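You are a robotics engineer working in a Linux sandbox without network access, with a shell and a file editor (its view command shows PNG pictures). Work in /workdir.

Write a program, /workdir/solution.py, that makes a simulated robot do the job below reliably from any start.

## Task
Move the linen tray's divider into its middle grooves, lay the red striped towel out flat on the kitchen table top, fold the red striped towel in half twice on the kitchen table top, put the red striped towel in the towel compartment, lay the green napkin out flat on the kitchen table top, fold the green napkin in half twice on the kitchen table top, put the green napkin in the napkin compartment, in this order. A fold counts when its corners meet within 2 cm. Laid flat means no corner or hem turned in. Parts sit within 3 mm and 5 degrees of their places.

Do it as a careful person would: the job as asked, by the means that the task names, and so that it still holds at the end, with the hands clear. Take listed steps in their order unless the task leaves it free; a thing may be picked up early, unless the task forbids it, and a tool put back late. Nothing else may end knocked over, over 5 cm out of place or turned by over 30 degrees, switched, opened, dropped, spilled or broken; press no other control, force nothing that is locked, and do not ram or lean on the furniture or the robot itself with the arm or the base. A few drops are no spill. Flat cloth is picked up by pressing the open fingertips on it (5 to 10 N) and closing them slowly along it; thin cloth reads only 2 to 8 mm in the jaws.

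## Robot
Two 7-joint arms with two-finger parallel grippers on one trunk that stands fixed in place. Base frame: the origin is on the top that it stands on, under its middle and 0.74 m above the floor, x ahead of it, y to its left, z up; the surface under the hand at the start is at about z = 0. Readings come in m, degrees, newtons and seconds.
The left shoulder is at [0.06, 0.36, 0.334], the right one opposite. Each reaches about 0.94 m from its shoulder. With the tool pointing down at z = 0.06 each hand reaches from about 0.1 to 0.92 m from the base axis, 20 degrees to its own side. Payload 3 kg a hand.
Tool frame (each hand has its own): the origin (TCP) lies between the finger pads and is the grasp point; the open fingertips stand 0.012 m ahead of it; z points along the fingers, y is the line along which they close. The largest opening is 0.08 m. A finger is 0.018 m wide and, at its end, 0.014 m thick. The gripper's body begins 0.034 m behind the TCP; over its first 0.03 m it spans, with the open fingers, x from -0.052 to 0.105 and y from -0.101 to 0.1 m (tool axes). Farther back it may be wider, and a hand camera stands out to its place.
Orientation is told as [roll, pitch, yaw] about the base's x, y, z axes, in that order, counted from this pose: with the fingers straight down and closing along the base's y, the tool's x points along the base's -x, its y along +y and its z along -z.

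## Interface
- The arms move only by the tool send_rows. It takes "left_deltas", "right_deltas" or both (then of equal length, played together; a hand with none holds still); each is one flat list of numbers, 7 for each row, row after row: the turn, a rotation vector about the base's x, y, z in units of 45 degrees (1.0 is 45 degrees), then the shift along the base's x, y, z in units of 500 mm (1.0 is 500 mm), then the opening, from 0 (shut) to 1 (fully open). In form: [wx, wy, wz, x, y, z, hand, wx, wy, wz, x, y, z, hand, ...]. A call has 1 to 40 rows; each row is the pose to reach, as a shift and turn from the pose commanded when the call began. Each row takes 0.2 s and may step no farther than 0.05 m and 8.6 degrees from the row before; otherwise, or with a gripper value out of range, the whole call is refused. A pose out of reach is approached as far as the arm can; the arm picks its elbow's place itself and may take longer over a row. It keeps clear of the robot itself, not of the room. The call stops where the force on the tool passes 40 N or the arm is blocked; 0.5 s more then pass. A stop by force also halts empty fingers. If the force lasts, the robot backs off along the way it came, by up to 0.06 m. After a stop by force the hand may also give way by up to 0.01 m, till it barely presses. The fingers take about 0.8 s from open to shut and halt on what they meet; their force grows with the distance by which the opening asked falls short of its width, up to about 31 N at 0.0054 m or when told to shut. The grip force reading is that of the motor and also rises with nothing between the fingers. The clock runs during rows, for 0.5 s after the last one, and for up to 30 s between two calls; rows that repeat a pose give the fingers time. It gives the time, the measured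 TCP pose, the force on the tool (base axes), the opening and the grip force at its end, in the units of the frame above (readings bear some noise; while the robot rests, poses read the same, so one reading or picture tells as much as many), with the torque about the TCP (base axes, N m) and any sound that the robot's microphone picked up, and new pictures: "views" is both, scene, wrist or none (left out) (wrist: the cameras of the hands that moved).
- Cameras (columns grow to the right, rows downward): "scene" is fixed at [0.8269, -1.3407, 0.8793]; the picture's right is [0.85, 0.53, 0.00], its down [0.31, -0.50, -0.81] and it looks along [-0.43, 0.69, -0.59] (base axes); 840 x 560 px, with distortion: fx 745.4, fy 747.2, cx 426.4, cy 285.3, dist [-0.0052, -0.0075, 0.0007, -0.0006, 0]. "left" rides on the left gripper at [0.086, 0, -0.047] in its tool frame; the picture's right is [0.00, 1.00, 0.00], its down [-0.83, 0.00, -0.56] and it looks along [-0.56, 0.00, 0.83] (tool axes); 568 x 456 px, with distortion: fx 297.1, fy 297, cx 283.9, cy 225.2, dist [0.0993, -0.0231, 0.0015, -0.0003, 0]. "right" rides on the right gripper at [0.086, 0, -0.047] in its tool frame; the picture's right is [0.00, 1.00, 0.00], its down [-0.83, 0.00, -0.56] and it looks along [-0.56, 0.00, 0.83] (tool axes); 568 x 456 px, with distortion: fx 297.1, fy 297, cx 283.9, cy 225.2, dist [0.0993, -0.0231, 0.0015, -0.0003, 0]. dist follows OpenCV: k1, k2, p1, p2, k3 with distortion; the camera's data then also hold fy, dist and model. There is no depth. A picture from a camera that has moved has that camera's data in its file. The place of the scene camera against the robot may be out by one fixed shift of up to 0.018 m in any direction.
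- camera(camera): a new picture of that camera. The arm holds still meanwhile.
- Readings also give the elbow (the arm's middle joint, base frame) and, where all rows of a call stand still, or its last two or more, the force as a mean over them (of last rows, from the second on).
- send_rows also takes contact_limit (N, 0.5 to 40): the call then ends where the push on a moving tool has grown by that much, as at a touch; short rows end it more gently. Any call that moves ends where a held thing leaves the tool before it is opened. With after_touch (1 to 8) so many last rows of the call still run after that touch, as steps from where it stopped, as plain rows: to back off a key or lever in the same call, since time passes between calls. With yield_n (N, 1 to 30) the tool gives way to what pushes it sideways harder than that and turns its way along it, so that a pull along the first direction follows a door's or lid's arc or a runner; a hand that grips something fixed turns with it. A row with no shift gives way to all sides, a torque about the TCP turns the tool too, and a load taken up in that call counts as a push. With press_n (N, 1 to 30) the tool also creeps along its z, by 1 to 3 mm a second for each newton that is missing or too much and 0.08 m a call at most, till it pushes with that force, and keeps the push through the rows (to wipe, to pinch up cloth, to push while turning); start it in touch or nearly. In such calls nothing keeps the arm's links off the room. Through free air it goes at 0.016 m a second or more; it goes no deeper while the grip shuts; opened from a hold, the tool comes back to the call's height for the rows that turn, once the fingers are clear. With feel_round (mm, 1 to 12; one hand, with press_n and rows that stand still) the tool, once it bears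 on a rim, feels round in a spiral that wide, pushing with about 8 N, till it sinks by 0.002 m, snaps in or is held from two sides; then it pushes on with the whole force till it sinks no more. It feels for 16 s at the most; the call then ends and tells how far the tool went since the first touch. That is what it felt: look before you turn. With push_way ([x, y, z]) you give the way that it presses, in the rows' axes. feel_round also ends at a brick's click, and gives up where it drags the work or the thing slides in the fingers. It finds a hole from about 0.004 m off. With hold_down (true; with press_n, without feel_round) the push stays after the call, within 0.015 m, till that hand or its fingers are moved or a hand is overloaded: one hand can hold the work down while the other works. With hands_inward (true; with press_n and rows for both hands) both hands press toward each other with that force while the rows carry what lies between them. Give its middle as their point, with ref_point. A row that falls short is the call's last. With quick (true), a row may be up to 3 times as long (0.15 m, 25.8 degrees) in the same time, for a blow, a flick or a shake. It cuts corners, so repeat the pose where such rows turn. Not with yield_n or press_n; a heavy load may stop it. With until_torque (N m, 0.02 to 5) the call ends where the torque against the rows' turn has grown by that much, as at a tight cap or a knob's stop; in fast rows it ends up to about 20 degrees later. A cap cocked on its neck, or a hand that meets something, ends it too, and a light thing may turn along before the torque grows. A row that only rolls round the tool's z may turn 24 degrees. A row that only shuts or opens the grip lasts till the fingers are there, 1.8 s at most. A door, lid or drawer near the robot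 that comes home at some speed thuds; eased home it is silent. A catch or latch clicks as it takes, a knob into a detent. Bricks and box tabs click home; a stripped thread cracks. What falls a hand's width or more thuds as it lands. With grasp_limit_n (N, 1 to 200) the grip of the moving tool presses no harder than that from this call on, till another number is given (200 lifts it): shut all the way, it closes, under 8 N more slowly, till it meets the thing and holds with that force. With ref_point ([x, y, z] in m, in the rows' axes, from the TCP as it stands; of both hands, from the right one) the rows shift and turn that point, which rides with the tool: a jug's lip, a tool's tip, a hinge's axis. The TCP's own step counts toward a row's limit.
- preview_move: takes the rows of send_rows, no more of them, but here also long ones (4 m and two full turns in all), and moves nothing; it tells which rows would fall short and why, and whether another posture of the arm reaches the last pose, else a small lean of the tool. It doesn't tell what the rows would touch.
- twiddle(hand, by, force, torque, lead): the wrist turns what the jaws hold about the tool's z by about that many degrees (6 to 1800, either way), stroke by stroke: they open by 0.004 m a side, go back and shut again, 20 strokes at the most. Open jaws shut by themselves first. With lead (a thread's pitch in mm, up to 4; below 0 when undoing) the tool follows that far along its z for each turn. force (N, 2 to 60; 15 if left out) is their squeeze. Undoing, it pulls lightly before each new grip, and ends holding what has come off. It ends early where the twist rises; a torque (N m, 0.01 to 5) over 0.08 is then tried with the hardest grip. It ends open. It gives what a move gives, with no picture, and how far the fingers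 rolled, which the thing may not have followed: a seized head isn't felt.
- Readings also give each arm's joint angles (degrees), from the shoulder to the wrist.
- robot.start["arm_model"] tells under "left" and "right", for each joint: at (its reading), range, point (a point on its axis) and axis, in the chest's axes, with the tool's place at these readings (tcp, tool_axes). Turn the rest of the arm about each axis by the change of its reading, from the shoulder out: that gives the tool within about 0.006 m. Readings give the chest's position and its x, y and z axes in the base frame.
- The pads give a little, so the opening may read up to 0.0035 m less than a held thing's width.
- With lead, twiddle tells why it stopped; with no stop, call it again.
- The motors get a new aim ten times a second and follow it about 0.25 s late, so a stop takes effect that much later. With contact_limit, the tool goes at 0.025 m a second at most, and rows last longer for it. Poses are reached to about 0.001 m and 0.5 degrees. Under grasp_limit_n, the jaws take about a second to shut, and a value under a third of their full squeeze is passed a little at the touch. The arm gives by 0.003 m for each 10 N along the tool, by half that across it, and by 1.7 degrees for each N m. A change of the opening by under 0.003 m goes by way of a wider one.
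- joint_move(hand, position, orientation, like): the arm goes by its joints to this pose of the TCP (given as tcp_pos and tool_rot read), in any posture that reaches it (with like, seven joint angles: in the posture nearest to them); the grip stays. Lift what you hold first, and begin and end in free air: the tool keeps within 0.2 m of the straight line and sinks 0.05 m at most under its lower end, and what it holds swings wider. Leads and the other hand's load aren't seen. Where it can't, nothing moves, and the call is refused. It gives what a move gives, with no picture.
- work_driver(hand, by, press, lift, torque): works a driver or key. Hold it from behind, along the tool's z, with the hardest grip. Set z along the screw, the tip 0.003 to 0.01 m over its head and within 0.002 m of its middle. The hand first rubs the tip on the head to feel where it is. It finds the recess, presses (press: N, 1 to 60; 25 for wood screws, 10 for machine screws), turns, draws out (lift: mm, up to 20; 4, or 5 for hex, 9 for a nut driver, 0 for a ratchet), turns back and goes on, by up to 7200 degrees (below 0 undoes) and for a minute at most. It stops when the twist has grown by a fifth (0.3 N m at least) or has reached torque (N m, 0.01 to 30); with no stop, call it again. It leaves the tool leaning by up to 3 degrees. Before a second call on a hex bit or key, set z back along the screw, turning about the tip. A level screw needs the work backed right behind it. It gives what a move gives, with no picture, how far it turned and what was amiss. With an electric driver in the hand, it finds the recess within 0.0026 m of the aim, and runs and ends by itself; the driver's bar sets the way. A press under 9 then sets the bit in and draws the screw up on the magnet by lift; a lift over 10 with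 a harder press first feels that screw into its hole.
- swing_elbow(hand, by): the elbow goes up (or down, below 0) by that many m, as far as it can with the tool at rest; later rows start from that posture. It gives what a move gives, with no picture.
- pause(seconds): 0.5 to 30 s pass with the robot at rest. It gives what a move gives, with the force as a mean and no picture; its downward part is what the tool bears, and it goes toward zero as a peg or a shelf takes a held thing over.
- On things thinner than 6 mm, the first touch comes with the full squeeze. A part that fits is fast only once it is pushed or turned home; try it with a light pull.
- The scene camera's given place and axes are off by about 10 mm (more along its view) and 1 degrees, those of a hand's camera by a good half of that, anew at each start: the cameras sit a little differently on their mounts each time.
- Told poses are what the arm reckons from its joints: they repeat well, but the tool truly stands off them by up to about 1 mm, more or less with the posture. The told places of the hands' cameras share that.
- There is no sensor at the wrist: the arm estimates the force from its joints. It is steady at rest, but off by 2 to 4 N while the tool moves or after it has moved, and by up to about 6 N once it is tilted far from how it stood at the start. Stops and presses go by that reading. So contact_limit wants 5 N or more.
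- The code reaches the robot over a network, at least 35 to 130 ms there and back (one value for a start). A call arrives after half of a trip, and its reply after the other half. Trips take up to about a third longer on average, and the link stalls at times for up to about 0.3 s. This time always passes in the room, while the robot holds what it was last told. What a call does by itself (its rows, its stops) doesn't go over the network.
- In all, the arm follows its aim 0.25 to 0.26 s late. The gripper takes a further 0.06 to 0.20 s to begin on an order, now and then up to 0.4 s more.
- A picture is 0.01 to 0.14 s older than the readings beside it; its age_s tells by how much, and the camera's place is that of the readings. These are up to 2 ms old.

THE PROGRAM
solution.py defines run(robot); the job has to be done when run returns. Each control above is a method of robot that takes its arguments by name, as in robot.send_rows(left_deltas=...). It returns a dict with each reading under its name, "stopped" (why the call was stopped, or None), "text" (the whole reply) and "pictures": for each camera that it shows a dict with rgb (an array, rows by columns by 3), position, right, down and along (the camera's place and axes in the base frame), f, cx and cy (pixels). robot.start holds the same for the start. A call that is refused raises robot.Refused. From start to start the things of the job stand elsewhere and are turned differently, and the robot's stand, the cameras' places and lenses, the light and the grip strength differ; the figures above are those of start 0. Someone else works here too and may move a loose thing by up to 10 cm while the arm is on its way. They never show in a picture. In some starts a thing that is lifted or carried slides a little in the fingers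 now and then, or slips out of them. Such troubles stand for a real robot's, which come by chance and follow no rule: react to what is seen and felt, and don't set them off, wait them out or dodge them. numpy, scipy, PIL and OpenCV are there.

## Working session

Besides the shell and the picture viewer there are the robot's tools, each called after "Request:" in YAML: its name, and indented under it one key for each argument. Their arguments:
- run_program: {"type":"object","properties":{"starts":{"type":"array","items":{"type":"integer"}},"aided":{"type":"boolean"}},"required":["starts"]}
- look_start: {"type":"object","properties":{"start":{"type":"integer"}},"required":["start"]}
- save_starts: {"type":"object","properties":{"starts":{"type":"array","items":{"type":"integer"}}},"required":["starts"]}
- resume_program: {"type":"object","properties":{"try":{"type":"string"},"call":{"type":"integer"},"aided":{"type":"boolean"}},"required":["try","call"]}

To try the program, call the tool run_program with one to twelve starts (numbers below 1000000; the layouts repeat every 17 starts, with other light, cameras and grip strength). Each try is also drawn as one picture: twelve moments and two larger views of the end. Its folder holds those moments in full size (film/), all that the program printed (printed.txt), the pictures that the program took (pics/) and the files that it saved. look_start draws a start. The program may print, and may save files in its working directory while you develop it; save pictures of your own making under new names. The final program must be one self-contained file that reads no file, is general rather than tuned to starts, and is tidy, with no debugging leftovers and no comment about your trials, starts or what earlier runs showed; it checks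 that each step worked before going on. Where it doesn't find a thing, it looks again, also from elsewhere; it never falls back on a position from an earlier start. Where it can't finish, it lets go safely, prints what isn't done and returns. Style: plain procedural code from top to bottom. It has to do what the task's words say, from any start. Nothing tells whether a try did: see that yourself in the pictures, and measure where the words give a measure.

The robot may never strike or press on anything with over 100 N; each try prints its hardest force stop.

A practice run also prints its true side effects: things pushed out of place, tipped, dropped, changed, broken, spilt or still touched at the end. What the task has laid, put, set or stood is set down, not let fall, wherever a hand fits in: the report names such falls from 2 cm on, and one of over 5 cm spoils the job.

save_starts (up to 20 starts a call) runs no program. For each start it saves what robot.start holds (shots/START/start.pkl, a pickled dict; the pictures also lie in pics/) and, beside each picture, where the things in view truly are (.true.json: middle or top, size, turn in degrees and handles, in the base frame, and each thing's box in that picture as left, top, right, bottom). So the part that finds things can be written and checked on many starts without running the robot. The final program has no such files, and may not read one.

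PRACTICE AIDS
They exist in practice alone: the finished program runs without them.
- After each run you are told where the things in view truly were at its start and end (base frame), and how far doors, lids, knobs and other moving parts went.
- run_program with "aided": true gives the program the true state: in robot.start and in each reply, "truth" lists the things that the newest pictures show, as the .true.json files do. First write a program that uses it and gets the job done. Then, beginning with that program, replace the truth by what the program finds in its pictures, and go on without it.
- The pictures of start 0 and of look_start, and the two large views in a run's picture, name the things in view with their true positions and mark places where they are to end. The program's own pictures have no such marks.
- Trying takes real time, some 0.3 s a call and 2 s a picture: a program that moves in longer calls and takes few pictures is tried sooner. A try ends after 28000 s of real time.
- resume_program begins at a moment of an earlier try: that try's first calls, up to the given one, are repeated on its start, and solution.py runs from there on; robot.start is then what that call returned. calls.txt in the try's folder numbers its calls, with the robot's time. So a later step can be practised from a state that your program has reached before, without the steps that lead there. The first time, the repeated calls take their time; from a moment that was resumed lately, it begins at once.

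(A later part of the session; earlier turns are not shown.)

Request:
run_program:
  starts: [0,1,2,3,4,5,6,7,8,9,10,11]
  aided: true

```text
start 0: the program ran to its end; ended at 616 s after 309 calls; force stops 0; side effects: none; picture: runs/026_start0/film.png
truly, at the start (base frame, m): tray divider middle [0.243, -0.097, 0.045], turned 90.0 degrees; red striped towel middle [0.242, -0.696, 0.016], its own corners [[0.243, -0.768, 0.003], [0.321, -0.677, 0.001], [0.282, -0.594, 0.01], [0.106, -0.653, 0.002]], 27% lying open; towel compartment top [0.457, -0.097, 0.006], turned 90.0 degrees; green napkin middle [0.517, -0.743, 0.021], its own corners [[0.494, -0.744, 0.001], [0.532, -0.615, 0.001], [0.465, -0.693, 0.001], [0.52, -0.891, 0.002]], 24% lying open; napkin compartment top [0.249, -0.097, 0.006], turned 90.0 degrees; linen tray middle [0.353, -0.097, 0.028], turned 90.0 degrees
truly, at the end (base frame, m): tray divider middle [0.353, -0.096, 0.045], turned 90.0 degrees; red striped towel middle [0.457, -0.103, 0.01], its own corners [[0.529, -0.205, 0.009], [0.532, -0.204, 0.011], [0.531, -0.208, 0.013], [0.524, -0.21, 0.007]], 26% lying open; towel compartment top [0.457, -0.097, 0.006], turned 90.0 degrees; green napkin middle [0.49, 0.314, -0.002], its own corners [[0.637, 0.18, -0.022], [0.327, 0.158, 0.001], [0.34, 0.475, 0.001], [0.623, 0.466, -0.05]], 86% lying open; napkin compartment top [0.249, -0.097, 0.006], turned 90.0 degrees
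Laying the towel out.
Laying the towel out.
Laying the towel out.
Laying the towel out.
Folding the towel: fold 1.
Folding the towel: fold 2.
Putting the towel away.
Laying the napkin out.
Laying the napkin out.
Stopped: too many tries with the napkin
Not done: the napkin.

start 1: the program crashed; ended at 626 s after 308 calls; force stops 0; side effects: green napkin is still touched; picture: runs/026_start1/film.png
truly, at the start (base frame, m): tray divider middle [0.243, -0.097, 0.045], turned 90.0 degrees; red striped towel middle [0.225, -0.643, 0.02], its own corners [[0.232, -0.697, 0.001], [0.302, -0.623, 0.001], [0.263, -0.549, 0.004], [0.102, -0.661, 0.001]], 26% lying open; towel compartment top [0.457, -0.097, 0.006], turned 90.0 degrees; green napkin middle [0.451, -0.733, 0.02], its own corners [[0.429, -0.718, 0.001], [0.467, -0.613, 0.001], [0.404, -0.693, 0.011], [0.468, -0.877, 0.001]], 18% lying open; napkin compartment top [0.249, -0.097, 0.006], turned 90.0 degrees; linen tray middle [0.353, -0.097, 0.028], turned 90.0 degrees
truly, at the end (base frame, m): tray divider middle [0.354, -0.097, 0.045], turned 90.0 degrees; red striped towel middle [0.225, -0.643, 0.02], its own corners [[0.232, -0.697, 0.001], [0.302, -0.623, 0.001], [0.263, -0.549, 0.004], [0.102, -0.661, 0.001]], 26% lying open; kitchen table top top [0.198, -0.182, 0.0], turned 90.0 degrees; towel compartment top [0.457, -0.097, 0.006], turned 90.0 degrees; green napkin middle [0.357, 0.318, 0.031], its own corners [[0.463, 0.508, 0.038], [0.471, 0.275, 0.001], [0.222, 0.128, 0.063], [0.381, 0.287, 0.001]], 28% lying open; linen tray middle [0.353, -0.097, 0.028], turned 90.0 degrees
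Laying the napkin out.
Laying the napkin out.
That did not work: out of reach
Setting down again: out of reach
Setting down again: out of reach
Setting down again: out of reach
Laying the napkin out.
That did not work: the napkin does not hang freely
Laying the napkin out.
Traceback (most recent call last):
  File "solution.py", line 1718, in run
    do_cloth(cloth)
    ~~~~~~~~^^^^^^^
  File "solution.py", line 1673, in do_cloth
    spread(cloth, shape)
    ~~~~~~^^^^^^^^^^^^^^
  File "solution.py", line 1648, in spread
    unfurl(cloth, shape)
    ~~~~~~^^^^^^^^^^^^^^
  File "solution.py", line 1431, in unfurl
    if take_next_corner(cloth, lay_diagonal(cloth)):
                               ~~~~~~~~~~~~^^^^^^^
  File "solution.py", line 1215, in lay_diagonal
    together(laid, step=0.028)
    ~~~~~~~~^^^^^^^^^^^^^^^^^^
  File "solution.py", line 1202, in together
    move(**{hand: [p[hand] for p in pairs] for hand in HANDS}, **options)
    ~~~~^^^^^^^^^^^^^^^^^^^^^^^^^^^^^^^^^^^^^^^^^^^^^^^^^^^^^^^^^^^^^^^^^
  File "solution.py", line 248, in move
    why = play(rows)
  File "solution.py", line 217, in play
    reply = call('send_rows', **{hand + '_deltas': deltas(hand, part[hand]) for hand in part}, **options)
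  File "solution.py", line 124, in call
    dev_call(reply)
    ~~~~~~~~^^^^^^^
  File "solution.py", line 1748, in dev_call
    if S['now']['clock'] > D['until'] + 25: raise SystemError('dev clock cap')
                                            ^^^^^^^^^^^^^^^^^^^^^^^^^^^^^^^^^^
SystemError: dev clock cap

start 2: the program crashed; ended at 626 s after 316 calls; force stops 0; side effects: green napkin is still touched; picture: runs/026_start2/film.png
truly, at the start (base frame, m): tray divider middle [0.243, -0.097, 0.045], turned 90.0 degrees; red striped towel middle [0.224, -0.733, 0.021], its own corners [[0.272, -0.824, 0.003], [0.265, -0.71, 0.002], [0.262, -0.61, 0.001], [0.102, -0.802, 0.001]], 27% lying open; kitchen table top top [0.198, -0.182, 0.0], turned 90.0 degrees; towel compartment top [0.457, -0.097, 0.006], turned 90.0 degrees; green napkin middle [0.517, -0.711, 0.022], its own corners [[0.496, -0.722, 0.003], [0.533, -0.599, 0.001], [0.48, -0.676, 0.001], [0.491, -0.859, 0.002]], 24% lying open; napkin compartment top [0.249, -0.097, 0.006], turned 90.0 degrees; linen tray middle [0.353, -0.097, 0.028], turned 90.0 degrees
truly, at the end (base frame, m): tray divider middle [0.353, -0.097, 0.045], turned 90.0 degrees; red striped towel middle [0.456, -0.102, 0.01], its own corners [[0.526, -0.208, 0.007], [0.532, -0.202, 0.019], [0.532, -0.204, 0.018], [0.528, -0.2, 0.015]], 25% lying open; kitchen table top top [0.198, -0.182, 0.0], turned 90.0 degrees; towel compartment top [0.457, -0.097, 0.006], turned 90.0 degrees; green napkin middle [0.457, 0.123, 0.032], its own corners [[0.392, 0.206, 0.001], [0.456, 0.027, 0.108], [0.517, 0.213, 0.007], [0.471, 0.29, 0.001]], 30% lying open; napkin compartment top [0.249, -0.097, 0.006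], turned 90.0 degrees; linen tray middle [0.353, -0.097, 0.028], turned 90.0 degrees
Laying the towel out.
Laying the towel out.
Laying the towel out.
Laying the towel out.
Laying the towel out.
Laying the towel out.
Folding the towel: fold 1.
Folding the towel: fold 2.
Putting the towel away.
Laying the napkin out.
Traceback (most recent call last):
  File "solution.py", line 1718, in run
    do_cloth(cloth)
    ~~~~~~~~^^^^^^^
  File "solution.py", line 1673, in do_cloth
    spread(cloth, shape)
    ~~~~~~^^^^^^^^^^^^^^
  File "solution.py", line 1648, in spread
    unfurl(cloth, shape)
    ~~~~~~^^^^^^^^^^^^^^
  File "solution.py", line 1429, in unfurl
    take_both_ends(hand, cloth)
    ~~~~~~~~~~~~~~^^^^^^^^^^^^^
  File "solution.py", line 1168, in take_both_ends
    take_far_end(hand, cloth, length, keep)
    ~~~~~~~~~~~~^^^^^^^^^^^^^^^^^^^^^^^^^^^
  File "solution.py", line 1147, in take_far_end
    go(other, viewpoint((x - 0.02, y - side * 0.14, 0.32), 75 * side, 25))
    ~~^^^^^^^^^^^^^^^^^^^^^^^^^^^^^^^^^^^^^^^^^^^^^^^^^^^^^^^^^^^^^^^^^^^^
  File "solution.py", line 262, in go
    move(**{hand: points}, **options)
    ~~~~^^^^^^^^^^^^^^^^^^^^^^^^^^^^^
  File "solution.py", line 248, in move
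    why = play(rows)
  File "solution.py", line 217, in play
    reply = call('send_rows', **{hand + '_deltas': deltas(hand, part[hand]) for hand in part}, **options)
  File "solution.py", line 124, in call
    dev_call(reply)
    ~~~~~~~~^^^^^^^
  File "solution.py", line 1748, in dev_call
    if S['now']['clock'] > D['until'] + 25: raise SystemError('dev clock cap')
                                            ^^^^^^^^^^^^^^^^^^^^^^^^^^^^^^^^^^
SystemError: dev clock cap

start 3: the program crashed; ended at 628 s after 309 calls; force stops 0; side effects: green napkin is still touched; picture: runs/026_start3/film.png
truly, at the start (base frame, m): tray divider middle [0.243, -0.097, 0.045], turned 90.0 degrees; red striped towel middle [0.198, -0.708, 0.018], its own corners [[0.206, -0.763, 0.001], [0.273, -0.662, 0.001], [0.196, -0.601, 0.001], [0.033, -0.769, 0.002]], 30% lying open; towel compartment top [0.457, -0.097, 0.006], turned 90.0 degrees; green napkin middle [0.507, -0.746, 0.018], its own corners [[0.48, -0.727, 0.001], [0.501, -0.607, 0.001], [0.464, -0.699, 0.024], [0.555, -0.888, 0.003]], 21% lying open; napkin compartment top [0.249, -0.097, 0.006], turned 90.0 degrees; linen tray middle [0.353, -0.097, 0.028], turned 90.0 degrees
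truly, at the end (base frame, m): tray divider middle [0.354, -0.097, 0.045], turned 90.0 degrees; red striped towel middle [0.198, -0.708, 0.018], its own corners [[0.206, -0.763, 0.001], [0.273, -0.662, 0.001], [0.196, -0.601, 0.001], [0.033, -0.769, 0.002]], 30% lying open; towel compartment top [0.458, -0.097, 0.006], turned 90.0 degrees; green napkin middle [0.437, 0.317, 0.003], its own corners [[0.593, 0.481, 0.007], [0.595, 0.169, 0.001], [0.306, 0.151, 0.013], [0.304, 0.477, 0.011]], 93% lying open; napkin compartment top [0.25, -0.097, 0.006], turned 90.0 degrees; linen tray middle [0.354, -0.097, 0.028], turned 90.0 degrees
Laying the napkin out.
Laying the napkin out.
Laying the napkin out.
Laying the napkin out.
Laying the napkin out.
Laying the napkin out.
Laying the napkin out.
Laying the napkin out.
Laying the napkin out.
Traceback (most recent call last):
  File "solution.py", line 1718, in run
    do_cloth(cloth)
    ~~~~~~~~^^^^^^^
  File "solution.py", line 1673, in do_cloth
    spread(cloth, shape)
    ~~~~~~^^^^^^^^^^^^^^
  File "solution.py", line 1646, in spread
    lay_by_hem(cloth, shape, *hem)
    ~~~~~~~~~~^^^^^^^^^^^^^^^^^^^^
  File "solution.py", line 1359, in lay_by_hem
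    (draw_in if faulty else lay_outward)(cloth, span)
    ~~~~~~~~~~~~~~~~~~~~~~~~~~~~~~~~~~~~^^^^^^^^^^^^^
  File "solution.py", line 1337, in draw_in
    together(*[hem_at(cloth, span, x, z) for x, z in ((front - 0.06, 0.06), (near + 0.03, 0.045), (near, 0.025))], step=0.025)
    ~~~~~~~~^^^^^^^^^^^^^^^^^^^^^^^^^^^^^^^^^^^^^^^^^^^^^^^^^^^^^^^^^^^^^^^^^^^^^^^^^^^^^^^^^^^^^^^^^^^^^^^^^^^^^^^^^^^^^^^^^^
  File "solution.py", line 1202, in together
    move(**{hand: [p[hand] for p in pairs] for hand in HANDS}, **options)
    ~~~~^^^^^^^^^^^^^^^^^^^^^^^^^^^^^^^^^^^^^^^^^^^^^^^^^^^^^^^^^^^^^^^^^
  File "solution.py", line 248, in move
    why = play(rows)
  File "solution.py", line 217, in play
    reply = call('send_rows', **{hand + '_deltas': deltas(hand, part[hand]) for hand in part}, **options)
  File "solution.py", line 124, in call
    dev_call(reply)
    ~~~~~~~~^^^^^^^
  File "solution.py", line 1748, in dev_call
    if S['now']['clock'] > D['until'] + 25: raise SystemError('dev clock cap')
                                            ^^^^^^^^^^^^^^^^^^^^^^^^^^^^^^^^^^
SystemError: dev clock cap

start 4: the program crashed; ended at 628 s after 312 calls; force stops 3, the hardest at 40 N; side effects: none; picture: runs/026_start4/film.png
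truly, at the start (base frame, m): tray divider middle [0.243, -0.097, 0.045], turned 90.0 degrees; red striped towel middle [0.161, -0.679, 0.021], its own corners [[0.186, -0.796, 0.011], [0.218, -0.662, 0.001], [0.224, -0.55, 0.001], [0.007, -0.657, 0.001]], 27% lying open; towel compartment top [0.457, -0.097, 0.006], turned 90.0 degrees; green napkin middle [0.46, -0.648, 0.025], its own corners [[0.423, -0.663, 0.001], [0.419, -0.552, 0.001], [0.415, -0.633, 0.049], [0.516, -0.65, 0.001]], 17% lying open; napkin compartment top [0.249, -0.097, 0.006], turned 90.0 degrees; linen tray middle [0.353, -0.097, 0.028], turned 90.0 degrees
truly, at the end (base frame, m): tray divider middle [0.352, -0.097, 0.045], turned 90.0 degrees; red striped towel middle [0.454, -0.101, 0.01], its own corners [[0.528, -0.205, 0.013], [0.533, -0.202, 0.014], [0.53, -0.204, 0.015], [0.521, -0.207, 0.007]], 26% lying open; towel compartment top [0.456, -0.097, 0.006], turned 90.0 degrees; green napkin middle [0.491, 0.322, -0.002], its own corners [[0.321, 0.466, 0.001], [0.387, 0.206, 0.001], [0.612, 0.174, -0.047], [0.617, 0.49, -0.031]], 86% lying open; napkin compartment top [0.248, -0.097, 0.006], turned 90.0 degrees
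Laying the towel out.
Laying the towel out.
Laying the towel out.
Laying the towel out.
Folding the towel: fold 1.
Folding the towel: fold 2.
Putting the towel away.
Laying the napkin out.
Laying the napkin out.
Laying the napkin out.
Stopped: too many tries with the napkin
Traceback (most recent call last):
  File "solution.py", line 1725, in run
    station()
    ~~~~~~~^^
  File "solution.py", line 711, in station
    move(**ways)
    ~~~~^^^^^^^^
  File "solution.py", line 248, in move
    why = play(rows)
  File "solution.py", line 217, in play
    reply = call('send_rows', **{hand + '_deltas': deltas(hand, part[hand]) for hand in part}, **options)
  File "solution.py", line 124, in call
    dev_call(reply)
    ~~~~~~~~^^^^^^^
  File "solution.py", line 1748, in dev_call
    if S['now']['clock'] > D['until'] + 25: raise SystemError('dev clock cap')
                                            ^^^^^^^^^^^^^^^^^^^^^^^^^^^^^^^^^^
SystemError: dev clock cap

start 5: the program ran to its end; ended at 615 s after 323 calls; force stops 0; side effects: none; picture: runs/026_start5/film.png
truly, at the start (base frame, m): tray divider middle [0.243, -0.097, 0.045], turned 90.0 degrees; red striped towel middle [0.226, -0.686, 0.02], its own corners [[0.218, -0.763, 0.001], [0.294, -0.673, 0.002], [0.276, -0.601, 0.001], [0.064, -0.698, 0.001]], 28% lying open; green napkin middle [0.497, -0.721, 0.023], its own corners [[0.471, -0.701, 0.001], [0.52, -0.604, 0.001], [0.446, -0.659, 0.001], [0.486, -0.852, 0.001]], 20% lying open; linen tray middle [0.353, -0.097, 0.028], turned 90.0 degrees
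truly, at the end (base frame, m): tray divider middle [0.352, -0.097, 0.045], turned 90.0 degrees; red striped towel middle [0.226, -0.686, 0.02], its own corners [[0.218, -0.763, 0.001], [0.294, -0.673, 0.002], [0.276, -0.601, 0.001], [0.064, -0.698, 0.001]], 28% lying open; kitchen table top top [0.198, -0.182, 0.0], turned 90.0 degrees; towel compartment top [0.457, -0.097, 0.006], turned 90.0 degrees; green napkin middle [0.251, -0.076, 0.009], its own corners [[0.323, -0.157, 0.008], [0.321, -0.16, 0.007], [0.319, -0.164, 0.007], [0.3, -0.163, 0.017]], 27% lying open; napkin compartment top [0.249, -0.097, 0.006], turned 90.0 degrees
Laying the napkin out.
That did not work: the napkin slipped out
Laying the napkin out.
Laying the napkin out.
Laying the napkin out.
Laying the napkin out.
Laying the napkin out.
Laying the napkin out.
Laying the napkin out.
Laying the napkin out.
Laying the napkin out.
Folding the napkin: fold 1.
Folding the napkin: fold 2.
Putting the napkin away.
Stopped: too many tries with the towel
Not done: the towel.

start 6: the program crashed; ended at 631 s after 310 calls; force stops 0; side effects: green napkin is still touched; picture: runs/026_start6/film.png
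truly, at the start (base frame, m): tray divider middle [0.243, -0.097, 0.045], turned 90.0 degrees; red striped towel middle [0.222, -0.716, 0.016], its own corners [[0.248, -0.799, 0.001], [0.307, -0.679, 0.001], [0.227, -0.609, 0.007], [0.049, -0.738, 0.003]], 30% lying open; towel compartment top [0.457, -0.097, 0.006], turned 90.0 degrees; green napkin middle [0.451, -0.733, 0.02], its own corners [[0.429, -0.718, 0.001], [0.467, -0.613, 0.001], [0.404, -0.693, 0.011], [0.468, -0.877, 0.001]], 18% lying open; napkin compartment top [0.249, -0.097, 0.006], turned 90.0 degrees; linen tray middle [0.353, -0.097, 0.028], turned 90.0 degrees
truly, at the end (base frame, m): tray divider middle [0.353, -0.097, 0.045], turned 90.0 degrees; red striped towel middle [0.456, -0.103, 0.01], its own corners [[0.531, -0.208, 0.009], [0.533, -0.203, 0.011], [0.533, -0.204, 0.013], [0.525, -0.207, 0.007]], 26% lying open; towel compartment top [0.457, -0.097, 0.006], turned 90.0 degrees; green napkin middle [0.465, 0.294, 0.383], its own corners [[0.444, 0.257, 0.479], [0.496, 0.258, 0.269], [0.45, 0.328, 0.194], [0.42, 0.293, 0.346]], 11% lying open; napkin compartment top [0.249, -0.097, 0.006], turned 90.0 degrees
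Laying the towel out.
Laying the towel out.
That did not work: a pinch missed
Laying the towel out.
Folding the towel: fold 1.
Folding the towel: fold 2.
Putting the towel away.
Laying the napkin out.
Laying the napkin out.
Laying the napkin out.
Traceback (most recent call last):
  File "solution.py", line 1718, in run
    do_cloth(cloth)
    ~~~~~~~~^^^^^^^
  File "solution.py", line 1673, in do_cloth
    spread(cloth, shape)
    ~~~~~~^^^^^^^^^^^^^^
  File "solution.py", line 1648, in spread
    unfurl(cloth, shape)
    ~~~~~~^^^^^^^^^^^^^^
  File "solution.py", line 1429, in unfurl
    take_both_ends(hand, cloth)
    ~~~~~~~~~~~~~~^^^^^^^^^^^^^
  File "solution.py", line 1165, in take_both_ends
    length = hang_up(hand, cloth)
  File "solution.py", line 1124, in hang_up
    go(hand, *path, way(at(bench() + [0.02, -0.05], height), -60 * SIDE[hand]), ease=5)
    ~~^^^^^^^^^^^^^^^^^^^^^^^^^^^^^^^^^^^^^^^^^^^^^^^^^^^^^^^^^^^^^^^^^^^^^^^^^^^^^^^^^
  File "solution.py", line 262, in go
    move(**{hand: points}, **options)
    ~~~~^^^^^^^^^^^^^^^^^^^^^^^^^^^^^
  File "solution.py", line 248, in move
    why = play(rows)
  File "solution.py", line 217, in play
    reply = call('send_rows', **{hand + '_deltas': deltas(hand, part[hand]) for hand in part}, **options)
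  File "solution.py", line 124, in call
    dev_call(reply)
    ~~~~~~~~^^^^^^^
  File "solution.py", line 1748, in dev_call
    if S['now']['clock'] > D['until'] + 25: raise SystemError('dev clock cap')
                                            ^^^^^^^^^^^^^^^^^^^^^^^^^^^^^^^^^^
SystemError: dev clock cap

start 7: the program crashed; ended at 625 s after 318 calls; force stops 2, the hardest at 40 N; side effects: green napkin is still touched; picture: runs/026_start7/film.png
truly, at the start (base frame, m): tray divider middle [0.243, -0.097, 0.045], turned 90.0 degrees; red striped towel middle [0.181, -0.701, 0.018], its own corners [[0.2, -0.785, 0.004], [0.24, -0.661, 0.001], [0.173, -0.59, 0.003], [0.014, -0.75, 0.001]], 30% lying open; towel compartment top [0.457, -0.097, 0.006], turned 90.0 degrees; green napkin middle [0.481, -0.708, 0.024], its own corners [[0.439, -0.716, 0.001], [0.438, -0.601, 0.001], [0.449, -0.694, 0.057], [0.508, -0.817, 0.001]], 17% lying open; napkin compartment top [0.249, -0.097, 0.006], turned 90.0 degrees; linen tray middle [0.353, -0.097, 0.028], turned 90.0 degrees
truly, at the end (base frame, m): tray divider middle [0.353, -0.097, 0.045], turned 90.0 degrees; red striped towel middle [0.181, -0.701, 0.018], its own corners [[0.2, -0.785, 0.004], [0.24, -0.661, 0.001], [0.173, -0.59, 0.003], [0.014, -0.75, 0.001]], 30% lying open; towel compartment top [0.457, -0.097, 0.006], turned 90.0 degrees; green napkin middle [0.471, 0.209, 0.012], its own corners [[0.382, 0.14, 0.01], [0.489, 0.359, 0.011], [0.433, 0.346, 0.008], [0.441, 0.206, 0.048]], 30% lying open; napkin compartment top [0.249, -0.097, 0.006], turned 90.0 degrees; linen tray middle [0.353, -0.097, 0.028], turned 90.0 degrees
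Laying the napkin out.
Laying the napkin out.
Laying the napkin out.
Laying the napkin out.
Laying the napkin out.
Laying the napkin out.
Folding the napkin: fold 1.
Laying the napkin out.
Laying the napkin out.
Laying the napkin out.
That did not work: out of reach
Laying the napkin out.
Laying the napkin out.
Traceback (most recent call last):
  File "solution.py", line 1718, in run
    do_cloth(cloth)
    ~~~~~~~~^^^^^^^
  File "solution.py", line 1673, in do_cloth
    spread(cloth, shape)
    ~~~~~~^^^^^^^^^^^^^^
  File "solution.py", line 1648, in spread
    unfurl(cloth, shape)
    ~~~~~~^^^^^^^^^^^^^^
  File "solution.py", line 1429, in unfurl
    take_both_ends(hand, cloth)
    ~~~~~~~~~~~~~~^^^^^^^^^^^^^
  File "solution.py", line 1168, in take_both_ends
    take_far_end(hand, cloth, length, keep)
    ~~~~~~~~~~~~^^^^^^^^^^^^^^^^^^^^^^^^^^^
  File "solution.py", line 1157, in take_far_end
    if spot and pick_up(other, cloth, shape, spot):
                ~~~~~~~^^^^^^^^^^^^^^^^^^^^^^^^^^^
  File "solution.py", line 1102, in pick_up
    if pinch(cloth, shape, **{hand: spot}):
       ~~~~~^^^^^^^^^^^^^^^^^^^^^^^^^^^^^^
  File "solution.py", line 996, in pinch
    press_shut(spots)
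    ~~~~~~~~~~^^^^^^^
  File "solution.py", line 965, in press_shut
    touch_down(spots)
    ~~~~~~~~~~^^^^^^^
  File "solution.py", line 960, in touch_down
    play(plan(ways, 0.006, 2))
    ~~~~^^^^^^^^^^^^^^^^^^^^^^
  File "solution.py", line 217, in play
    reply = call('send_rows', **{hand + '_deltas': deltas(hand, part[hand]) for hand in part}, **options)
  File "solution.py", line 124, in call
    dev_call(reply)
    ~~~~~~~~^^^^^^^
  File "solution.py", line 1748, in dev_call
    if S['now']['clock'] > D['until'] + 25: raise SystemError('dev clock cap')
                                            ^^^^^^^^^^^^^^^^^^^^^^^^^^^^^^^^^^
SystemError: dev clock cap

start 8: the program ran to its end; ended at 617 s after 313 calls; force stops 0; side effects: none; picture: runs/026_start8/film.png
truly, at the start (base frame, m): tray divider middle [0.243, -0.097, 0.045], turned 90.0 degrees; red striped towel middle [0.178, -0.674, 0.016], its own corners [[0.197, -0.75, 0.001], [0.277, -0.643, 0.001], [0.192, -0.558, 0.015], [0.015, -0.692, 0.001]], 32% lying open; towel compartment top [0.457, -0.097, 0.006], turned 90.0 degrees; green napkin middle [0.502, -0.695, 0.024], its own corners [[0.468, -0.682, 0.001], [0.519, -0.575, 0.001], [0.452, -0.665, 0.035], [0.508, -0.843, 0.001]], 19% lying open; napkin compartment top [0.249, -0.097, 0.006], turned 90.0 degrees; linen tray middle [0.353, -0.097, 0.028], turned 90.0 degrees
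truly, at the end (base frame, m): tray divider middle [0.354, -0.097, 0.045], turned 90.0 degrees; red striped towel middle [0.524, 0.267, 0.004], its own corners [[0.589, 0.158, 0.001], [0.596, 0.167, 0.018], [0.602, 0.165, 0.002], [0.604, 0.171, 0.001]], 28% lying open; kitchen table top top [0.198, -0.182, 0.0], turned 90.0 degrees; towel compartment top [0.458, -0.097, 0.006], turned 90.0 degrees; green napkin middle [0.502, -0.695, 0.024], its own corners [[0.468, -0.682, 0.001], [0.519, -0.575, 0.001], [0.452, -0.665, 0.035], [0.508, -0.843, 0.001]], 19% lying open; napkin compartment top [0.25, -0.097, 0.006], turned 90.0 degrees
Laying the towel out.
Folding the towel: fold 1.
Folding the towel: fold 2.
That did not work: the fingers did not get both layers
Laying the towel out.
Laying the towel out.
Laying the towel out.
Laying the towel out.
Folding the towel: fold 1.
Folding the towel: fold 2.
Stopped: too many tries with the towel
Not done: the towel, the napkin.

start 9: the program ran to its end; ended at 624 s after 320 calls; force stops 0; side effects: none; picture: runs/026_start9/film.png
truly, at the start (base frame, m): tray divider middle [0.243, -0.097, 0.045], turned 90.0 degrees; red striped towel middle [0.22, -0.716, 0.021], its own corners [[0.228, -0.819, 0.008], [0.294, -0.709, 0.002], [0.269, -0.61, 0.006], [0.09, -0.738, 0.001]], 26% lying open; towel compartment top [0.457, -0.097, 0.006], turned 90.0 degrees; green napkin middle [0.486, -0.739, 0.02], its own corners [[0.449, -0.729, 0.001], [0.48, -0.606, 0.001], [0.431, -0.697, 0.022], [0.529, -0.884, 0.001]], 18% lying open; napkin compartment top [0.249, -0.097, 0.006], turned 90.0 degrees; linen tray middle [0.353, -0.097, 0.028], turned 90.0 degrees
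truly, at the end (base frame, m): tray divider middle [0.352, -0.097, 0.045], turned 90.0 degrees; red striped towel middle [0.22, -0.716, 0.021], its own corners [[0.228, -0.819, 0.008], [0.294, -0.709, 0.002], [0.269, -0.61, 0.006], [0.09, -0.738, 0.001]], 26% lying open; kitchen table top top [0.198, -0.182, 0.0], turned 90.0 degrees; towel compartment top [0.457, -0.097, 0.006], turned 90.0 degrees; green napkin middle [0.42, 0.307, 0.001], its own corners [[0.306, 0.464, 0.002], [0.293, 0.154, 0.033], [0.579, 0.15, 0.007], [0.574, 0.473, 0.001]], 90% lying open; napkin compartment top [0.249, -0.097, 0.006], turned 90.0 degrees
Laying the napkin out.
Laying the napkin out.
Laying the napkin out.
Folding the napkin: fold 1.
Laying the napkin out.
Laying the napkin out.
Laying the napkin out.
Laying the napkin out.
Laying the napkin out.
Folding the napkin: fold 1.
Folding the napkin: fold 2.
That did not work: the fingers did not get both layers
Laying the napkin out.
Stopped: too many tries with the napkin
Not done: the towel, the napkin.

start 10: the program ran to its end; ended at 623 s after 317 calls; force stops 6, the hardest at 40 N; side effects: none; picture: runs/026_start10/film.png
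truly, at the start (base frame, m): tray divider middle [0.243, -0.097, 0.045], turned 90.0 degrees; red striped towel middle [0.195, -0.642, 0.02], its own corners [[0.23, -0.735, 0.008], [0.247, -0.613, 0.001], [0.199, -0.528, 0.002], [0.029, -0.683, 0.002]], 30% lying open; towel compartment top [0.457, -0.097, 0.006], turned 90.0 degrees; green napkin middle [0.489, -0.682, 0.028], its own corners [[0.454, -0.665, 0.001], [0.514, -0.572, 0.001], [0.465, -0.617, 0.025], [0.543, -0.79, 0.006]], 17% lying open; napkin compartment top [0.249, -0.097, 0.006], turned 90.0 degrees; linen tray middle [0.353, -0.097, 0.028], turned 90.0 degrees
truly, at the end (base frame, m): tray divider middle [0.353, -0.096, 0.045], turned 90.0 degrees; red striped towel middle [0.456, -0.106, 0.01], its own corners [[0.529, -0.214, 0.008], [0.531, -0.206, 0.011], [0.533, -0.209, 0.013], [0.521, -0.211, 0.007]], 26% lying open; kitchen table top top [0.198, -0.182, 0.0], turned 90.0 degrees; towel compartment top [0.457, -0.097, 0.006], turned 90.0 degrees; green napkin middle [0.42, 0.311, 0.002], its own corners [[0.261, 0.152, 0.007], [0.261, 0.466, 0.013], [0.574, 0.478, 0.005], [0.578, 0.152, 0.012]], 96% lying open; napkin compartment top [0.249, -0.097, 0.006], turned 90.0 degrees
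Laying the towel out.
Laying the towel out.
Folding the towel: fold 1.
Folding the towel: fold 2.
Putting the towel away.
Laying the napkin out.
Laying the napkin out.
Folding the napkin: fold 1.
That did not work: out of reach
Stopped: too many tries with the napkin
Not done: the napkin.

start 11: the program crashed; ended at 626 s after 315 calls; force stops 0; side effects: green napkin is still touched; picture: runs/026_start11/film.png
truly, at the start (base frame, m): tray divider middle [0.243, -0.097, 0.045], turned 90.0 degrees; red striped towel middle [0.253, -0.695, 0.019], its own corners [[0.273, -0.785, 0.011], [0.331, -0.656, 0.001], [0.264, -0.584, 0.001], [0.13, -0.721, 0.015]], 28% lying open; towel compartment top [0.457, -0.097, 0.006], turned 90.0 degrees; green napkin middle [0.451, -0.733, 0.02], its own corners [[0.429, -0.718, 0.001], [0.467, -0.613, 0.001], [0.404, -0.693, 0.011], [0.468, -0.877, 0.001]], 18% lying open; napkin compartment top [0.249, -0.097, 0.006], turned 90.0 degrees; linen tray middle [0.353, -0.097, 0.028], turned 90.0 degrees
truly, at the end (base frame, m): tray divider middle [0.353, -0.097, 0.045], turned 90.0 degrees; red striped towel middle [0.253, -0.695, 0.019], its own corners [[0.273, -0.785, 0.011], [0.331, -0.656, 0.001], [0.264, -0.584, 0.001], [0.13, -0.721, 0.015]], 28% lying open; kitchen table top top [0.198, -0.182, 0.0], turned 90.0 degrees; towel compartment top [0.457, -0.097, 0.006], turned 90.0 degrees; green napkin middle [0.458, 0.148, 0.031], its own corners [[0.448, -0.018, 0.126], [0.417, 0.124, 0.001], [0.489, 0.308, 0.005], [0.534, 0.202, 0.018]], 29% lying open; napkin compartment top [0.249, -0.097, 0.006], turned 90.0 degrees; linen tray middle [0.353, -0.097, 0.028], turned 90.0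 degrees
Laying the napkin out.
Laying the napkin out.
Laying the napkin out.
Folding the napkin: fold 1.
Folding the napkin: fold 2.
Putting the napkin away.
That did not work: a pinch missed
Laying the napkin out.
Laying the napkin out.
Traceback (most recent call last):
  File "solution.py", line 1718, in run
    do_cloth(cloth)
    ~~~~~~~~^^^^^^^
  File "solution.py", line 1673, in do_cloth
    spread(cloth, shape)
    ~~~~~~^^^^^^^^^^^^^^
  File "solution.py", line 1648, in spread
    unfurl(cloth, shape)
    ~~~~~~^^^^^^^^^^^^^^
  File "solution.py", line 1429, in unfurl
    take_both_ends(hand, cloth)
    ~~~~~~~~~~~~~~^^^^^^^^^^^^^
  File "solution.py", line 1168, in take_both_ends
    take_far_end(hand, cloth, length, keep)
    ~~~~~~~~~~~~^^^^^^^^^^^^^^^^^^^^^^^^^^^
  File "solution.py", line 1157, in take_far_end
    if spot and pick_up(other, cloth, shape, spot):
                ~~~~~~~^^^^^^^^^^^^^^^^^^^^^^^^^^^
  File "solution.py", line 1102, in pick_up
    if pinch(cloth, shape, **{hand: spot}):
       ~~~~~^^^^^^^^^^^^^^^^^^^^^^^^^^^^^^
  File "solution.py", line 996, in pinch
    press_shut(spots)
    ~~~~~~~~~~^^^^^^^
  File "solution.py", line 965, in press_shut
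    touch_down(spots)
    ~~~~~~~~~~^^^^^^^
  File "solution.py", line 960, in touch_down
    play(plan(ways, 0.006, 2))
    ~~~~^^^^^^^^^^^^^^^^^^^^^^
  File "solution.py", line 217, in play
    reply = call('send_rows', **{hand + '_deltas': deltas(hand, part[hand]) for hand in part}, **options)
  File "solution.py", line 124, in call
    dev_call(reply)
    ~~~~~~~~^^^^^^^
  File "solution.py", line 1748, in dev_call
    if S['now']['clock'] > D['until'] + 25: raise SystemError('dev clock cap')
                                            ^^^^^^^^^^^^^^^^^^^^^^^^^^^^^^^^^^
SystemError: dev clock cap
```

```bash
cd /workdir/dev; cp -r ../src ../tmp/src_v13; python3 s.py 026 0,1,2,3,4,5,6,7,8,9,10,11 | sed -E 's/(REGRIP|SMOOTH|ZIP|UNFLIP) [^A-Z]*([LR] \[[^A-Z]*)?/\1 /g' | cut -c1-260
```

```text
== 0 0
  seat:yes CLOTH towel 
  45s[N 0.27] e0.4 Rmiss 
  62s[N 0.28] e1.8 * * R36 hang.395 e0.3 L97 * hang.511 e1.8 R4 T.445 next1.4 R27 T.393 hung 
  213s[N 0.84] hem1.7far R25 L25 T.405 OUT 
  250s[N 0.86] SLID 
  264s[0 1.0] SMOOTH R25 L25 REGRIP REGRIP F FOLD FOLD 
  321s[1 0.52] L4 * REGRIP ZIP TWO FOLD FOLD 
  370s[2 0.27] * R73 L61 REGRIP REGRIP F[ PLOW CARRY PUT STOWED CLOTH napkin 
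  426s[N 0.24] e0.3 R25 hang.300 e0.9 L22 hang.382 e0.2 R22 T.309 next3.1 * R21 T.266 hung 
  577s[N 0.65] hem2.6near R13 L21 T.287 OUT STOPPED Traceback (most recent call last
== 1 1
  (row 1 (left hand): LEFT TOOL; the commande) !row 1 (left hand): LEFT TOOL; the comman! seat:yes CLOTH napkin 
  54s[N 0.18] e0.2 * * R23 hang.361 e5.6 * L25 T.328 nextinf 
  145s[N 0.46] heminf e0.4 R3 (reach:row 7 (row 7: meet the other arm; short by 0.0) (reach:row 2 (row 2: meet the other arm; short by 0.0) !out of reach! (reach:row 1 (row 1: meet the other arm; short by 0.0) !in set_down out of reach! (reach:row 1 (row 1: me
  193s[N 0.35] e0.3 * R23 hang.352 e1.1 L3 hang.306 e1.3 R28 hang.274 e0.6 * L21 hang.322 e1.1 R28 hang.255 e2.5 * L25 hang.302 e3.7 R21 !the napkin does not hang freely! 
  443s[N 0.25] e1.4 R53 hang.290 e1.4 * L23 hang.318 e1.5 * R35 hang.257 e3.2 L23 hang.359 e1.2 R23 T.375
== 2 2
  (row 2 (left hand): LEFT TOOL; the commande) !row 2 (left hand): LEFT TOOL; the comman! seat:yes CLOTH towel 
  51s[N 0.27] e1.3 R97 hang.392 e3.2 L86 * hang.418 e1.5 * R29 T.393 nextinf 
  176s[N 0.5] hem4.1near R32 L25 T.319 hung 
  215s[N 0.81] hem3.7far * * R22 L25 T.335 hung UNFLIP 
  268s[N 0.84] hem3.0far R32 L29 T.337 hung 
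  301s[N 0.83] hem1.7far R29 L25 T.392 OUT 
  338s[N 0.84] SLID 
  352s[0 1.0] SMOOTH R25 L25 REGRIP REGRIP F[ FOLD FOLD 
  406s[1 0.53] L36 REGRIP ZIP TWO FOLD FOLD 
  456s[2 0.26] * R65 L43 REGRIP F REGRIP F[ PLOW CARRY PUT STOWED CLOTH napkin 
  509s[N 0.24] e1.0 * * R29 hang.32 e3.8 L32 hang.298 e1.1 R22 hang.358
== 3 3
  seat:yes CLOTH napkin 
  41s[N 0.21] e0.6 * R22 hang.267 e0.3 L22 hang.354 e1.1 R25 T.290 nextinf 
  157s[N 0.28] e0.2 R22 hang.419 e1.0 L84 * T.394 next1.2 R22 T.279 hung 
  261s[N 0.56] heminf e1.2 L25 hang.357 e-0. R17 T.264 next3.4 RX118 T.293 hung UNFLIP 
  369s[N 0.46] heminf e0.5 R22 hang.429 e1.2 L2 T.366 next4.4 R22 T.269 hung 
  485s[N 0.79] hem2.0far R2 L22 T.290 OUT 
  522s[N 0.9] SLID 
  536s[N 0.98] hem1.5far R22 L2 T.286 OUT 
  576s[N 0.92] SLID 
  592s[N 0.98] hem1.9far R22 L2 T.291 hung
== 4 4
  seat:yes CLOTH towel 
  45s[N 0.27] e0.6 (40N) (40N) (40N) R78 * hang.520 e1.2 L27 T.499 nextinf 
  124s[N 0.53] hem5.4near R27 L2 T.354 hung 
  159s[N 0.89] hem1.5far R23 L27 T.385 OUT 
  198s[N 0.86] SLID 
  212s[0 1.0] SMOOTH R23 L27 REGRIP REGRIP F[ FOLD FOLD 
  276s[1 0.52] L43 REGRIP ZIP TWO FOLD FOLD 
  326s[2 0.28] R7 * L47 REGRIP REGRIP F[0 PLOW CARRY PUT STOWED CLOTH napkin 
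  381s[N 0.17] e1.3 * R27 hang.269 e0.3 * * L2 hang.414 e0.1 R2 T.347 next1.9 R2 T.274 hung UNFLIP 
  540s[N 0.84] hem0.9far R2 L2 T.291 OUT 
  576s[N 0.85] hem2.5near R2 * L2 T.256 OUT STOPPED Traceback (most recent call last
== 5 5
  seat:yes CLOTH napkin 
  44s[N 0.2] e0.2 * R21 * hang.534 !the napkin slipped out! 
  86s[N 0.24] e0.7 R21 hang.353 e1.7 LX117 hang.357 e-0. R21 T.275 next1.6 R21 T.299 T.307 T.328 hung 
  235s[N 0.75] SLID 
  250s[N 0.75] hem1.1far R21 * L21 T.286 OUT 
  292s[N 0.8] SLID 
  307s[N 0.99] hem1.4near R21 L21 T.291 OUT 
  347s[N 0.87] SLID 
  367s[N 0.99] hem1.6far R21 L21 T.285 hung UNFLIP 
  410s[N 0.93] hem2.0far R23 L21 T.278 OUT 
  451s[N 0.83] SLID 
  466s[0 1.0] SMOOTH R21 L21 REGRIP REGRIP F[ FOLD FOLD 
  520s[1 0.5] L26 REGRIP ZIP TWO FOLD FOLD 
  562s[2 0.24] * R42 * L23 REGRIP REGRIP F[ PLOW CARRY PUT STOWED CLOTH towel STOPPED Traceback (most recent call last END ['the towel'] 
== 6 6
  seat:yes CLOTH towel 
  46s[N 0.3] e0.9 R25 hang.497 e1.9 L28 T.441 nextinf 
  118s[N 0.53] hem4.3far Rmiss L25 !a pinch missed! 
  145s[N 0.53] e0.4 L25 hang.526 e0.6 * R28 T.476 next0.5 R25 T.408 hung 
  253s[0 0.99] SMOOTH R25 L25 REGRIP REGRIP F[ FOLD FOLD 
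  307s[1 0.53] * L36 REGRIP ZIP TWO FOLD FOLD 
  362s[2 0.25] * R67 * L45 REGRIP REGRIP F PLOW CARRY PUT STOWED CLOTH napkin 
  412s[N 0.18] e0.2 * R28 hang.248 e1.5 L56 hang.356 e0.8 R25 T.287 next1.1 R2 T.313 hung 
  554s[N 0.55] hem3.1near R22 L22 T.261 OUT UNFLIP 
  609s[N 0.69] heminf e0.6 R25
== 7 7
  seat:yes CLOTH napkin 
  42s[N 0.17] e0.6 * R25 hang.341 e2.4 (40N) (40N) L21 hang.377 e-1. R21 T.336 next1.8 R21 T.264 hung UNFLIP 
  181s[N 0.45] heminf e1.0 R27 hang.388 e0.2 L19 T.406 next1.2 R23 T.295 hung 
  292s[N 0.89] hem1.3far R21 L23 T.287 T.289 OUT 
  343s[N 0.75] SLID 
  357s[N 0.99] hem2.5near R21 L21 T.277 OUT 
  396s[N 0.81] SLID 
  411s[0 0.99] SMOOTH R19 L21 REGRIP REGRIP F[ FOLD FOLD 
  466s[N 0.52] hem2.1near R21 L32 T.297 OUT 
  512s[N 0.4] SLID 
  529s[N 0.51] e0.2 (reach:row 3 (row 3: meet the robot's body; short by ) (reach:row 1 (row 1: meet the robot's body; short by ) !out of reach! 
  543s[N 0.51] hem3.4far R29 L21 T.291 hung 
  582s[N 0.55] e0.3 RX111 hang.348 e0.3
== 8 8
  seat:yes CLOTH towel 
  47s[N 0.32] e0.5 RX112 hang.345 e2.3 L28 hang.457 e2.7 * R28 T.445 next2.6 R24 T.357 hung UNFLIP 
  201s[0 0.97] (reach:row 12 (row 12: meet the other arm; short by 0) SMOOTH R24 L24 REGRIP REGRIP F[0, FOLD FOLD 
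  263s[N 0.52] LENIENT 1 L21 REGRIP ZIP TWO !the fingers did not get both layers! 
  299s[N 0.48] heminf e0.4 L46 hang.376 e0.8 R24 hang.510 e1.8 L24 T.477 next1.8 R24 T.365 hung 
  441s[N 0.83] SLID 
  456s[N 0.83] hem2.7far R24 L28 T.406 OUT 
  494s[N 0.87] SLID 
  510s[0 1.0] SMOOTH R24 L24 REGRIP REGRIP F[0, FOLD FOLD 
  571s[1 0.5] L42 REGRIP ZIP TWO FOLD FOLD STOPPED Traceback (most recent call last
== 9 9
  seat:yes CLOTH napkin 
  44s[N 0.18] e0.7 RX139 hang.402 e1.8 L24 T.434 next1.7 R22 T.277 hung 
  152s[N 0.84] hem0.8far RX125 * L22 T.289 OUT 
  194s[N 0.77] SLID 
  209s[0 1.0] SMOOTH R22 L22 REGRIP REGRIP F[0 FOLD FOLD 
  262s[N 0.51] hem2.3near * R24 LX12 T.273 OUT 
  306s[N 0.41] SLID 
  329s[N 0.5] e0.4 R22 hang.376 e1.6 * L29 T.385 next2.4 RX11 T.285 T.291 hung UNFLIP 
  441s[N 0.74] hem1.3far R24 L22 T.292 OUT 
  479s[N 0.8] SLID 
  494s[0 0.99] SMOOTH R22 L22 REGRIP REGRIP F[0 FOLD FOLD 
  547s[1 0.5] * L26 REGRIP ZIP TWO !the fingers did not get both layers! 
  586s[N 0.47] hem5.3near RX115 LX118 T.280 hung STOPPED Traceback (most recent call last
== 10 10
  seat:yes CLOTH towel 
  44s[N 0.3] e0.6 (40N) (40N) (40N) (40N) R24 hang.523 e0.5 * L26 T.417 nextinf 
  125s[N 0.47] hem4.0far * R26 L24 T.399 hung 
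  167s[0 0.97] SMOOTH R26 L26 REGRIP REGRIP F[ FOLD FOLD 
  223s[1 0.52] L5 REGRIP ZIP TWO FOLD FOLD 
  265s[2 0.25] R72 * * L42 * REGRIP REGRIP F[ PLOW CARRY PUT STOWED CLOTH napkin 
  329s[N 0.17] e0.3 R18 hang.313 e0.9 (40N) (40N) L26 hang.339 e2.4 R2 hang.387 e2.5 * L22 T.335 nextinf 
  469s[N 0.36] e0.3 * R2 hang.46 e0.2 L2 T.442 next0.7 * R24 T.292 hung 
  583s[0 0.95] (reach:row 11 (row 11: meet the other arm; short by 0) (reach:row 2 (row 2: meet the other arm; short by 0.0) !out of reach! UNFLIP END ['the napkin'] 
== 11 11
  seat:yes CLOTH napkin 
  43s[N 0.18] e0.2 * * R2 hang.281 e0.9 L17 hang.403 e0.9 R27 T.348 next3.3 R2 T.259 hung UNFLIP 
  189s[N 0.89] hem1.4far R24 L2 T.286 OUT 
  229s[N 0.79] SLID 
  244s[0 0.99] SMOOTH R2 L2 REGRIP REGRIP F[ FOLD FOLD 
  295s[1 0.5] L31 REGRIP ZIP TWO FOLD FOLD 
  351s[2 0.26] * R31 L27 REGRIP REGRIP F PLOW !a pinch missed! 
  385s[N 0.26] e0.3 R37 hang.182 e0.9 L2 hang.126 e1.6 * R31 hang.151 e1.5 * * L31 hang.338 e1.8 R34 T.266 T.277 nextinf 
  580s[N 0.36] e0.1 * R2 hang.363 e0.8
```

```bash
cd /workdir/dev; python3 r.py 026 0,1,2,3,4,5,6,7,8,9,10,11 | cut -c1-190
```

```text
0 321.8 fold1 gap  8 miss [2 2 2 2] stray 2 len 217 dep 318 x 287..606 y 169..387 (289 178 1) (603 174 2) (606 170 4) (291 171 6) STATE 1 1 
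0 370.9 fold2 gap 15 miss [1 2 2 1] stray 5 len 218 dep 159 x 440..604 y 156..380 (596 166 3) (604 166 6) (602 160 8) (590 161 1) STATE 2 2 
0 419.6 STOW  gap 10 miss [3 1 3 1] stray 7 len 215 dep 147 x 384..533 y -207..9 (529 -205 9) (532 -204 11) (531 -208 13) (524 -210 7) CLOTH napk
2 406.8 fold1 gap 11 miss [1 5 1 2] stray 3 len 217 dep 318 x 289..608 y 168..386 (290 171 8) (604 172 4) (607 172 3) (291 180 1) STATE 1 1 
2 456.6 fold2 gap 20 miss [1 1 2 0] stray 4 len 217 dep 159 x 443..604 y 155..378 (589 158 1) (604 166 12) (603 164 10) (600 171 7) STATE 2 2 
2 503.6 STOW  gap 14 miss [2 2 2 1] stray 6 len 214 dep 147 x 384..533 y -205..12 (526 -208 7) (532 -202 19) (532 -204 18) (528 -200 15) CLOTH napk
4 276.8 fold1 gap 15 miss [5 3 2 1] stray 3 len 218 dep 318 x 285..604 y 169..389 (289 173 1) (605 174 1) (606 172 3) (291 179 15) STATE 1 1 
4 326.6 fold2 gap 12 miss [1 1 3 1] stray 3 len 219 dep 160 x 440..602 y 156..379 (596 164 5) (603 164 7) (602 162 9) (592 161 1) STATE 2 2 
4 375.9 STOW  gap 14 miss [2 1 1 0] stray 4 len 214 dep 147 x 381..531 y -203..12 (528 -205 13) (533 -202 14) (530 -204 15) (521 -207 7) CLOTH napk
5 520.1 fold1 gap  7 miss [2 5 1 0] stray 5 len 160 dep 324 x 280..608 y 165..328 (608 172 1) (281 175 3) (282 169 6) (603 169 5) STATE 1 1 
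5 562.1 fold2 gap 13 miss [1 4 3 2] stray 3 len 161 dep 160 x 438..602 y 156..320 (603 165 1) (599 165 1) (594 158 1) (599 164 12) STATE 2 2 
5 607.6 STOW  gap 25 miss [2 5 3 4] stray 3 len 160 dep 164 x 161..338 y -164..15 (323 -157 8) (321 -160 7) (319 -164 7) (300 -163 17) CLOTH towe
6 307.6 fold1 gap  6 miss [3 2 3 0] stray 3 len 217 dep 317 x 286..608 y 169..387 (285 173 1) (602 172 1) (602 171 6) (288 173 7) STATE 1 1 
6 362.7 fold2 gap 13 miss [1 2 2 1] stray 4 len 219 dep 159 x 444..605 y 157..379 (597 163 3) (606 167 3) (603 165 9) (593 164 1) STATE 2 2 
6 407.4 STOW  gap 10 miss [1 0 2 3] stray 12 len 215 dep 147 x 385..534 y -209..9 (531 -208 9) (533 -203 11) (533 -204 13) (525 -207 7) CLOTH napk
7 466.4 fold1 gap 12 miss [ 3 12  3  1] stray 7 len 161 dep 330 x 285..620 y 169..334 (292 170 7) (611 178 4) (621 186 2) (294 175 6) STATE None
8 263.0 fold1 gap 21 miss [14  4  1  1] stray 11 len 213 dep 318 x 274..599 y 170..385 (590 170 2) (276 193 6) (287 175 5) (601 175 1) STATE None
8 571.8 fold1 gap 13 miss [1 6 1 1] stray 5 len 218 dep 320 x 284..607 y 168..387 (289 169 11) (600 172 13) (606 174 1) (290 178 1) STATE 1 1 
9 262.8 fold1 gap 23 miss [ 4 10  6  1] stray 8 len 159 dep 330 x 289..622 y 171..332 (289 172 1) (304 179 1) (627 191 -7) (616 172 2) STATE None
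9 547.6 fold1 gap 15 miss [1 2 1 2] stray 4 len 160 dep 324 x 284..609 y 171..331 (611 170 6) (291 173 17) (284 174 3) (609 176 1) STATE 1 1 
10 223.3 fold1 gap 30 miss [7 3 4 4] stray 6 len 213 dep 317 x 275..603 y 170..389 (284 170 5) (598 174 1) (594 169 3) (284 196 20) STATE 1 1 
10 265.8 fold2 gap 16 miss [2 4 3 0] stray 6 len 219 dep 160 x 445..606 y 156..377 (593 156 2) (604 164 3) (603 158 7) (588 159 1) STATE 2 2 
10 323.2 STOW  gap 13 miss [0 5 2 2] stray 5 len 217 dep 147 x 385..535 y -212..7 (529 -214 8) (531 -206 11) (533 -209 13) (521 -211 7) CLOTH napk
11 295.1 fold1 gap  7 miss [6 4 1 1] stray 5 len 161 dep 324 x 283..609 y 167..329 (610 170 2) (610 177 1) (287 173 1) (288 171 1) STATE 1 1 
11 351.5 fold2 gap 10 miss [2 3 2 2] stray 3 len 162 dep 161 x 439..604 y 159..326 (605 164 5) (607 170 3) (597 166 3) (598 165 2) STATE 2 2 
```

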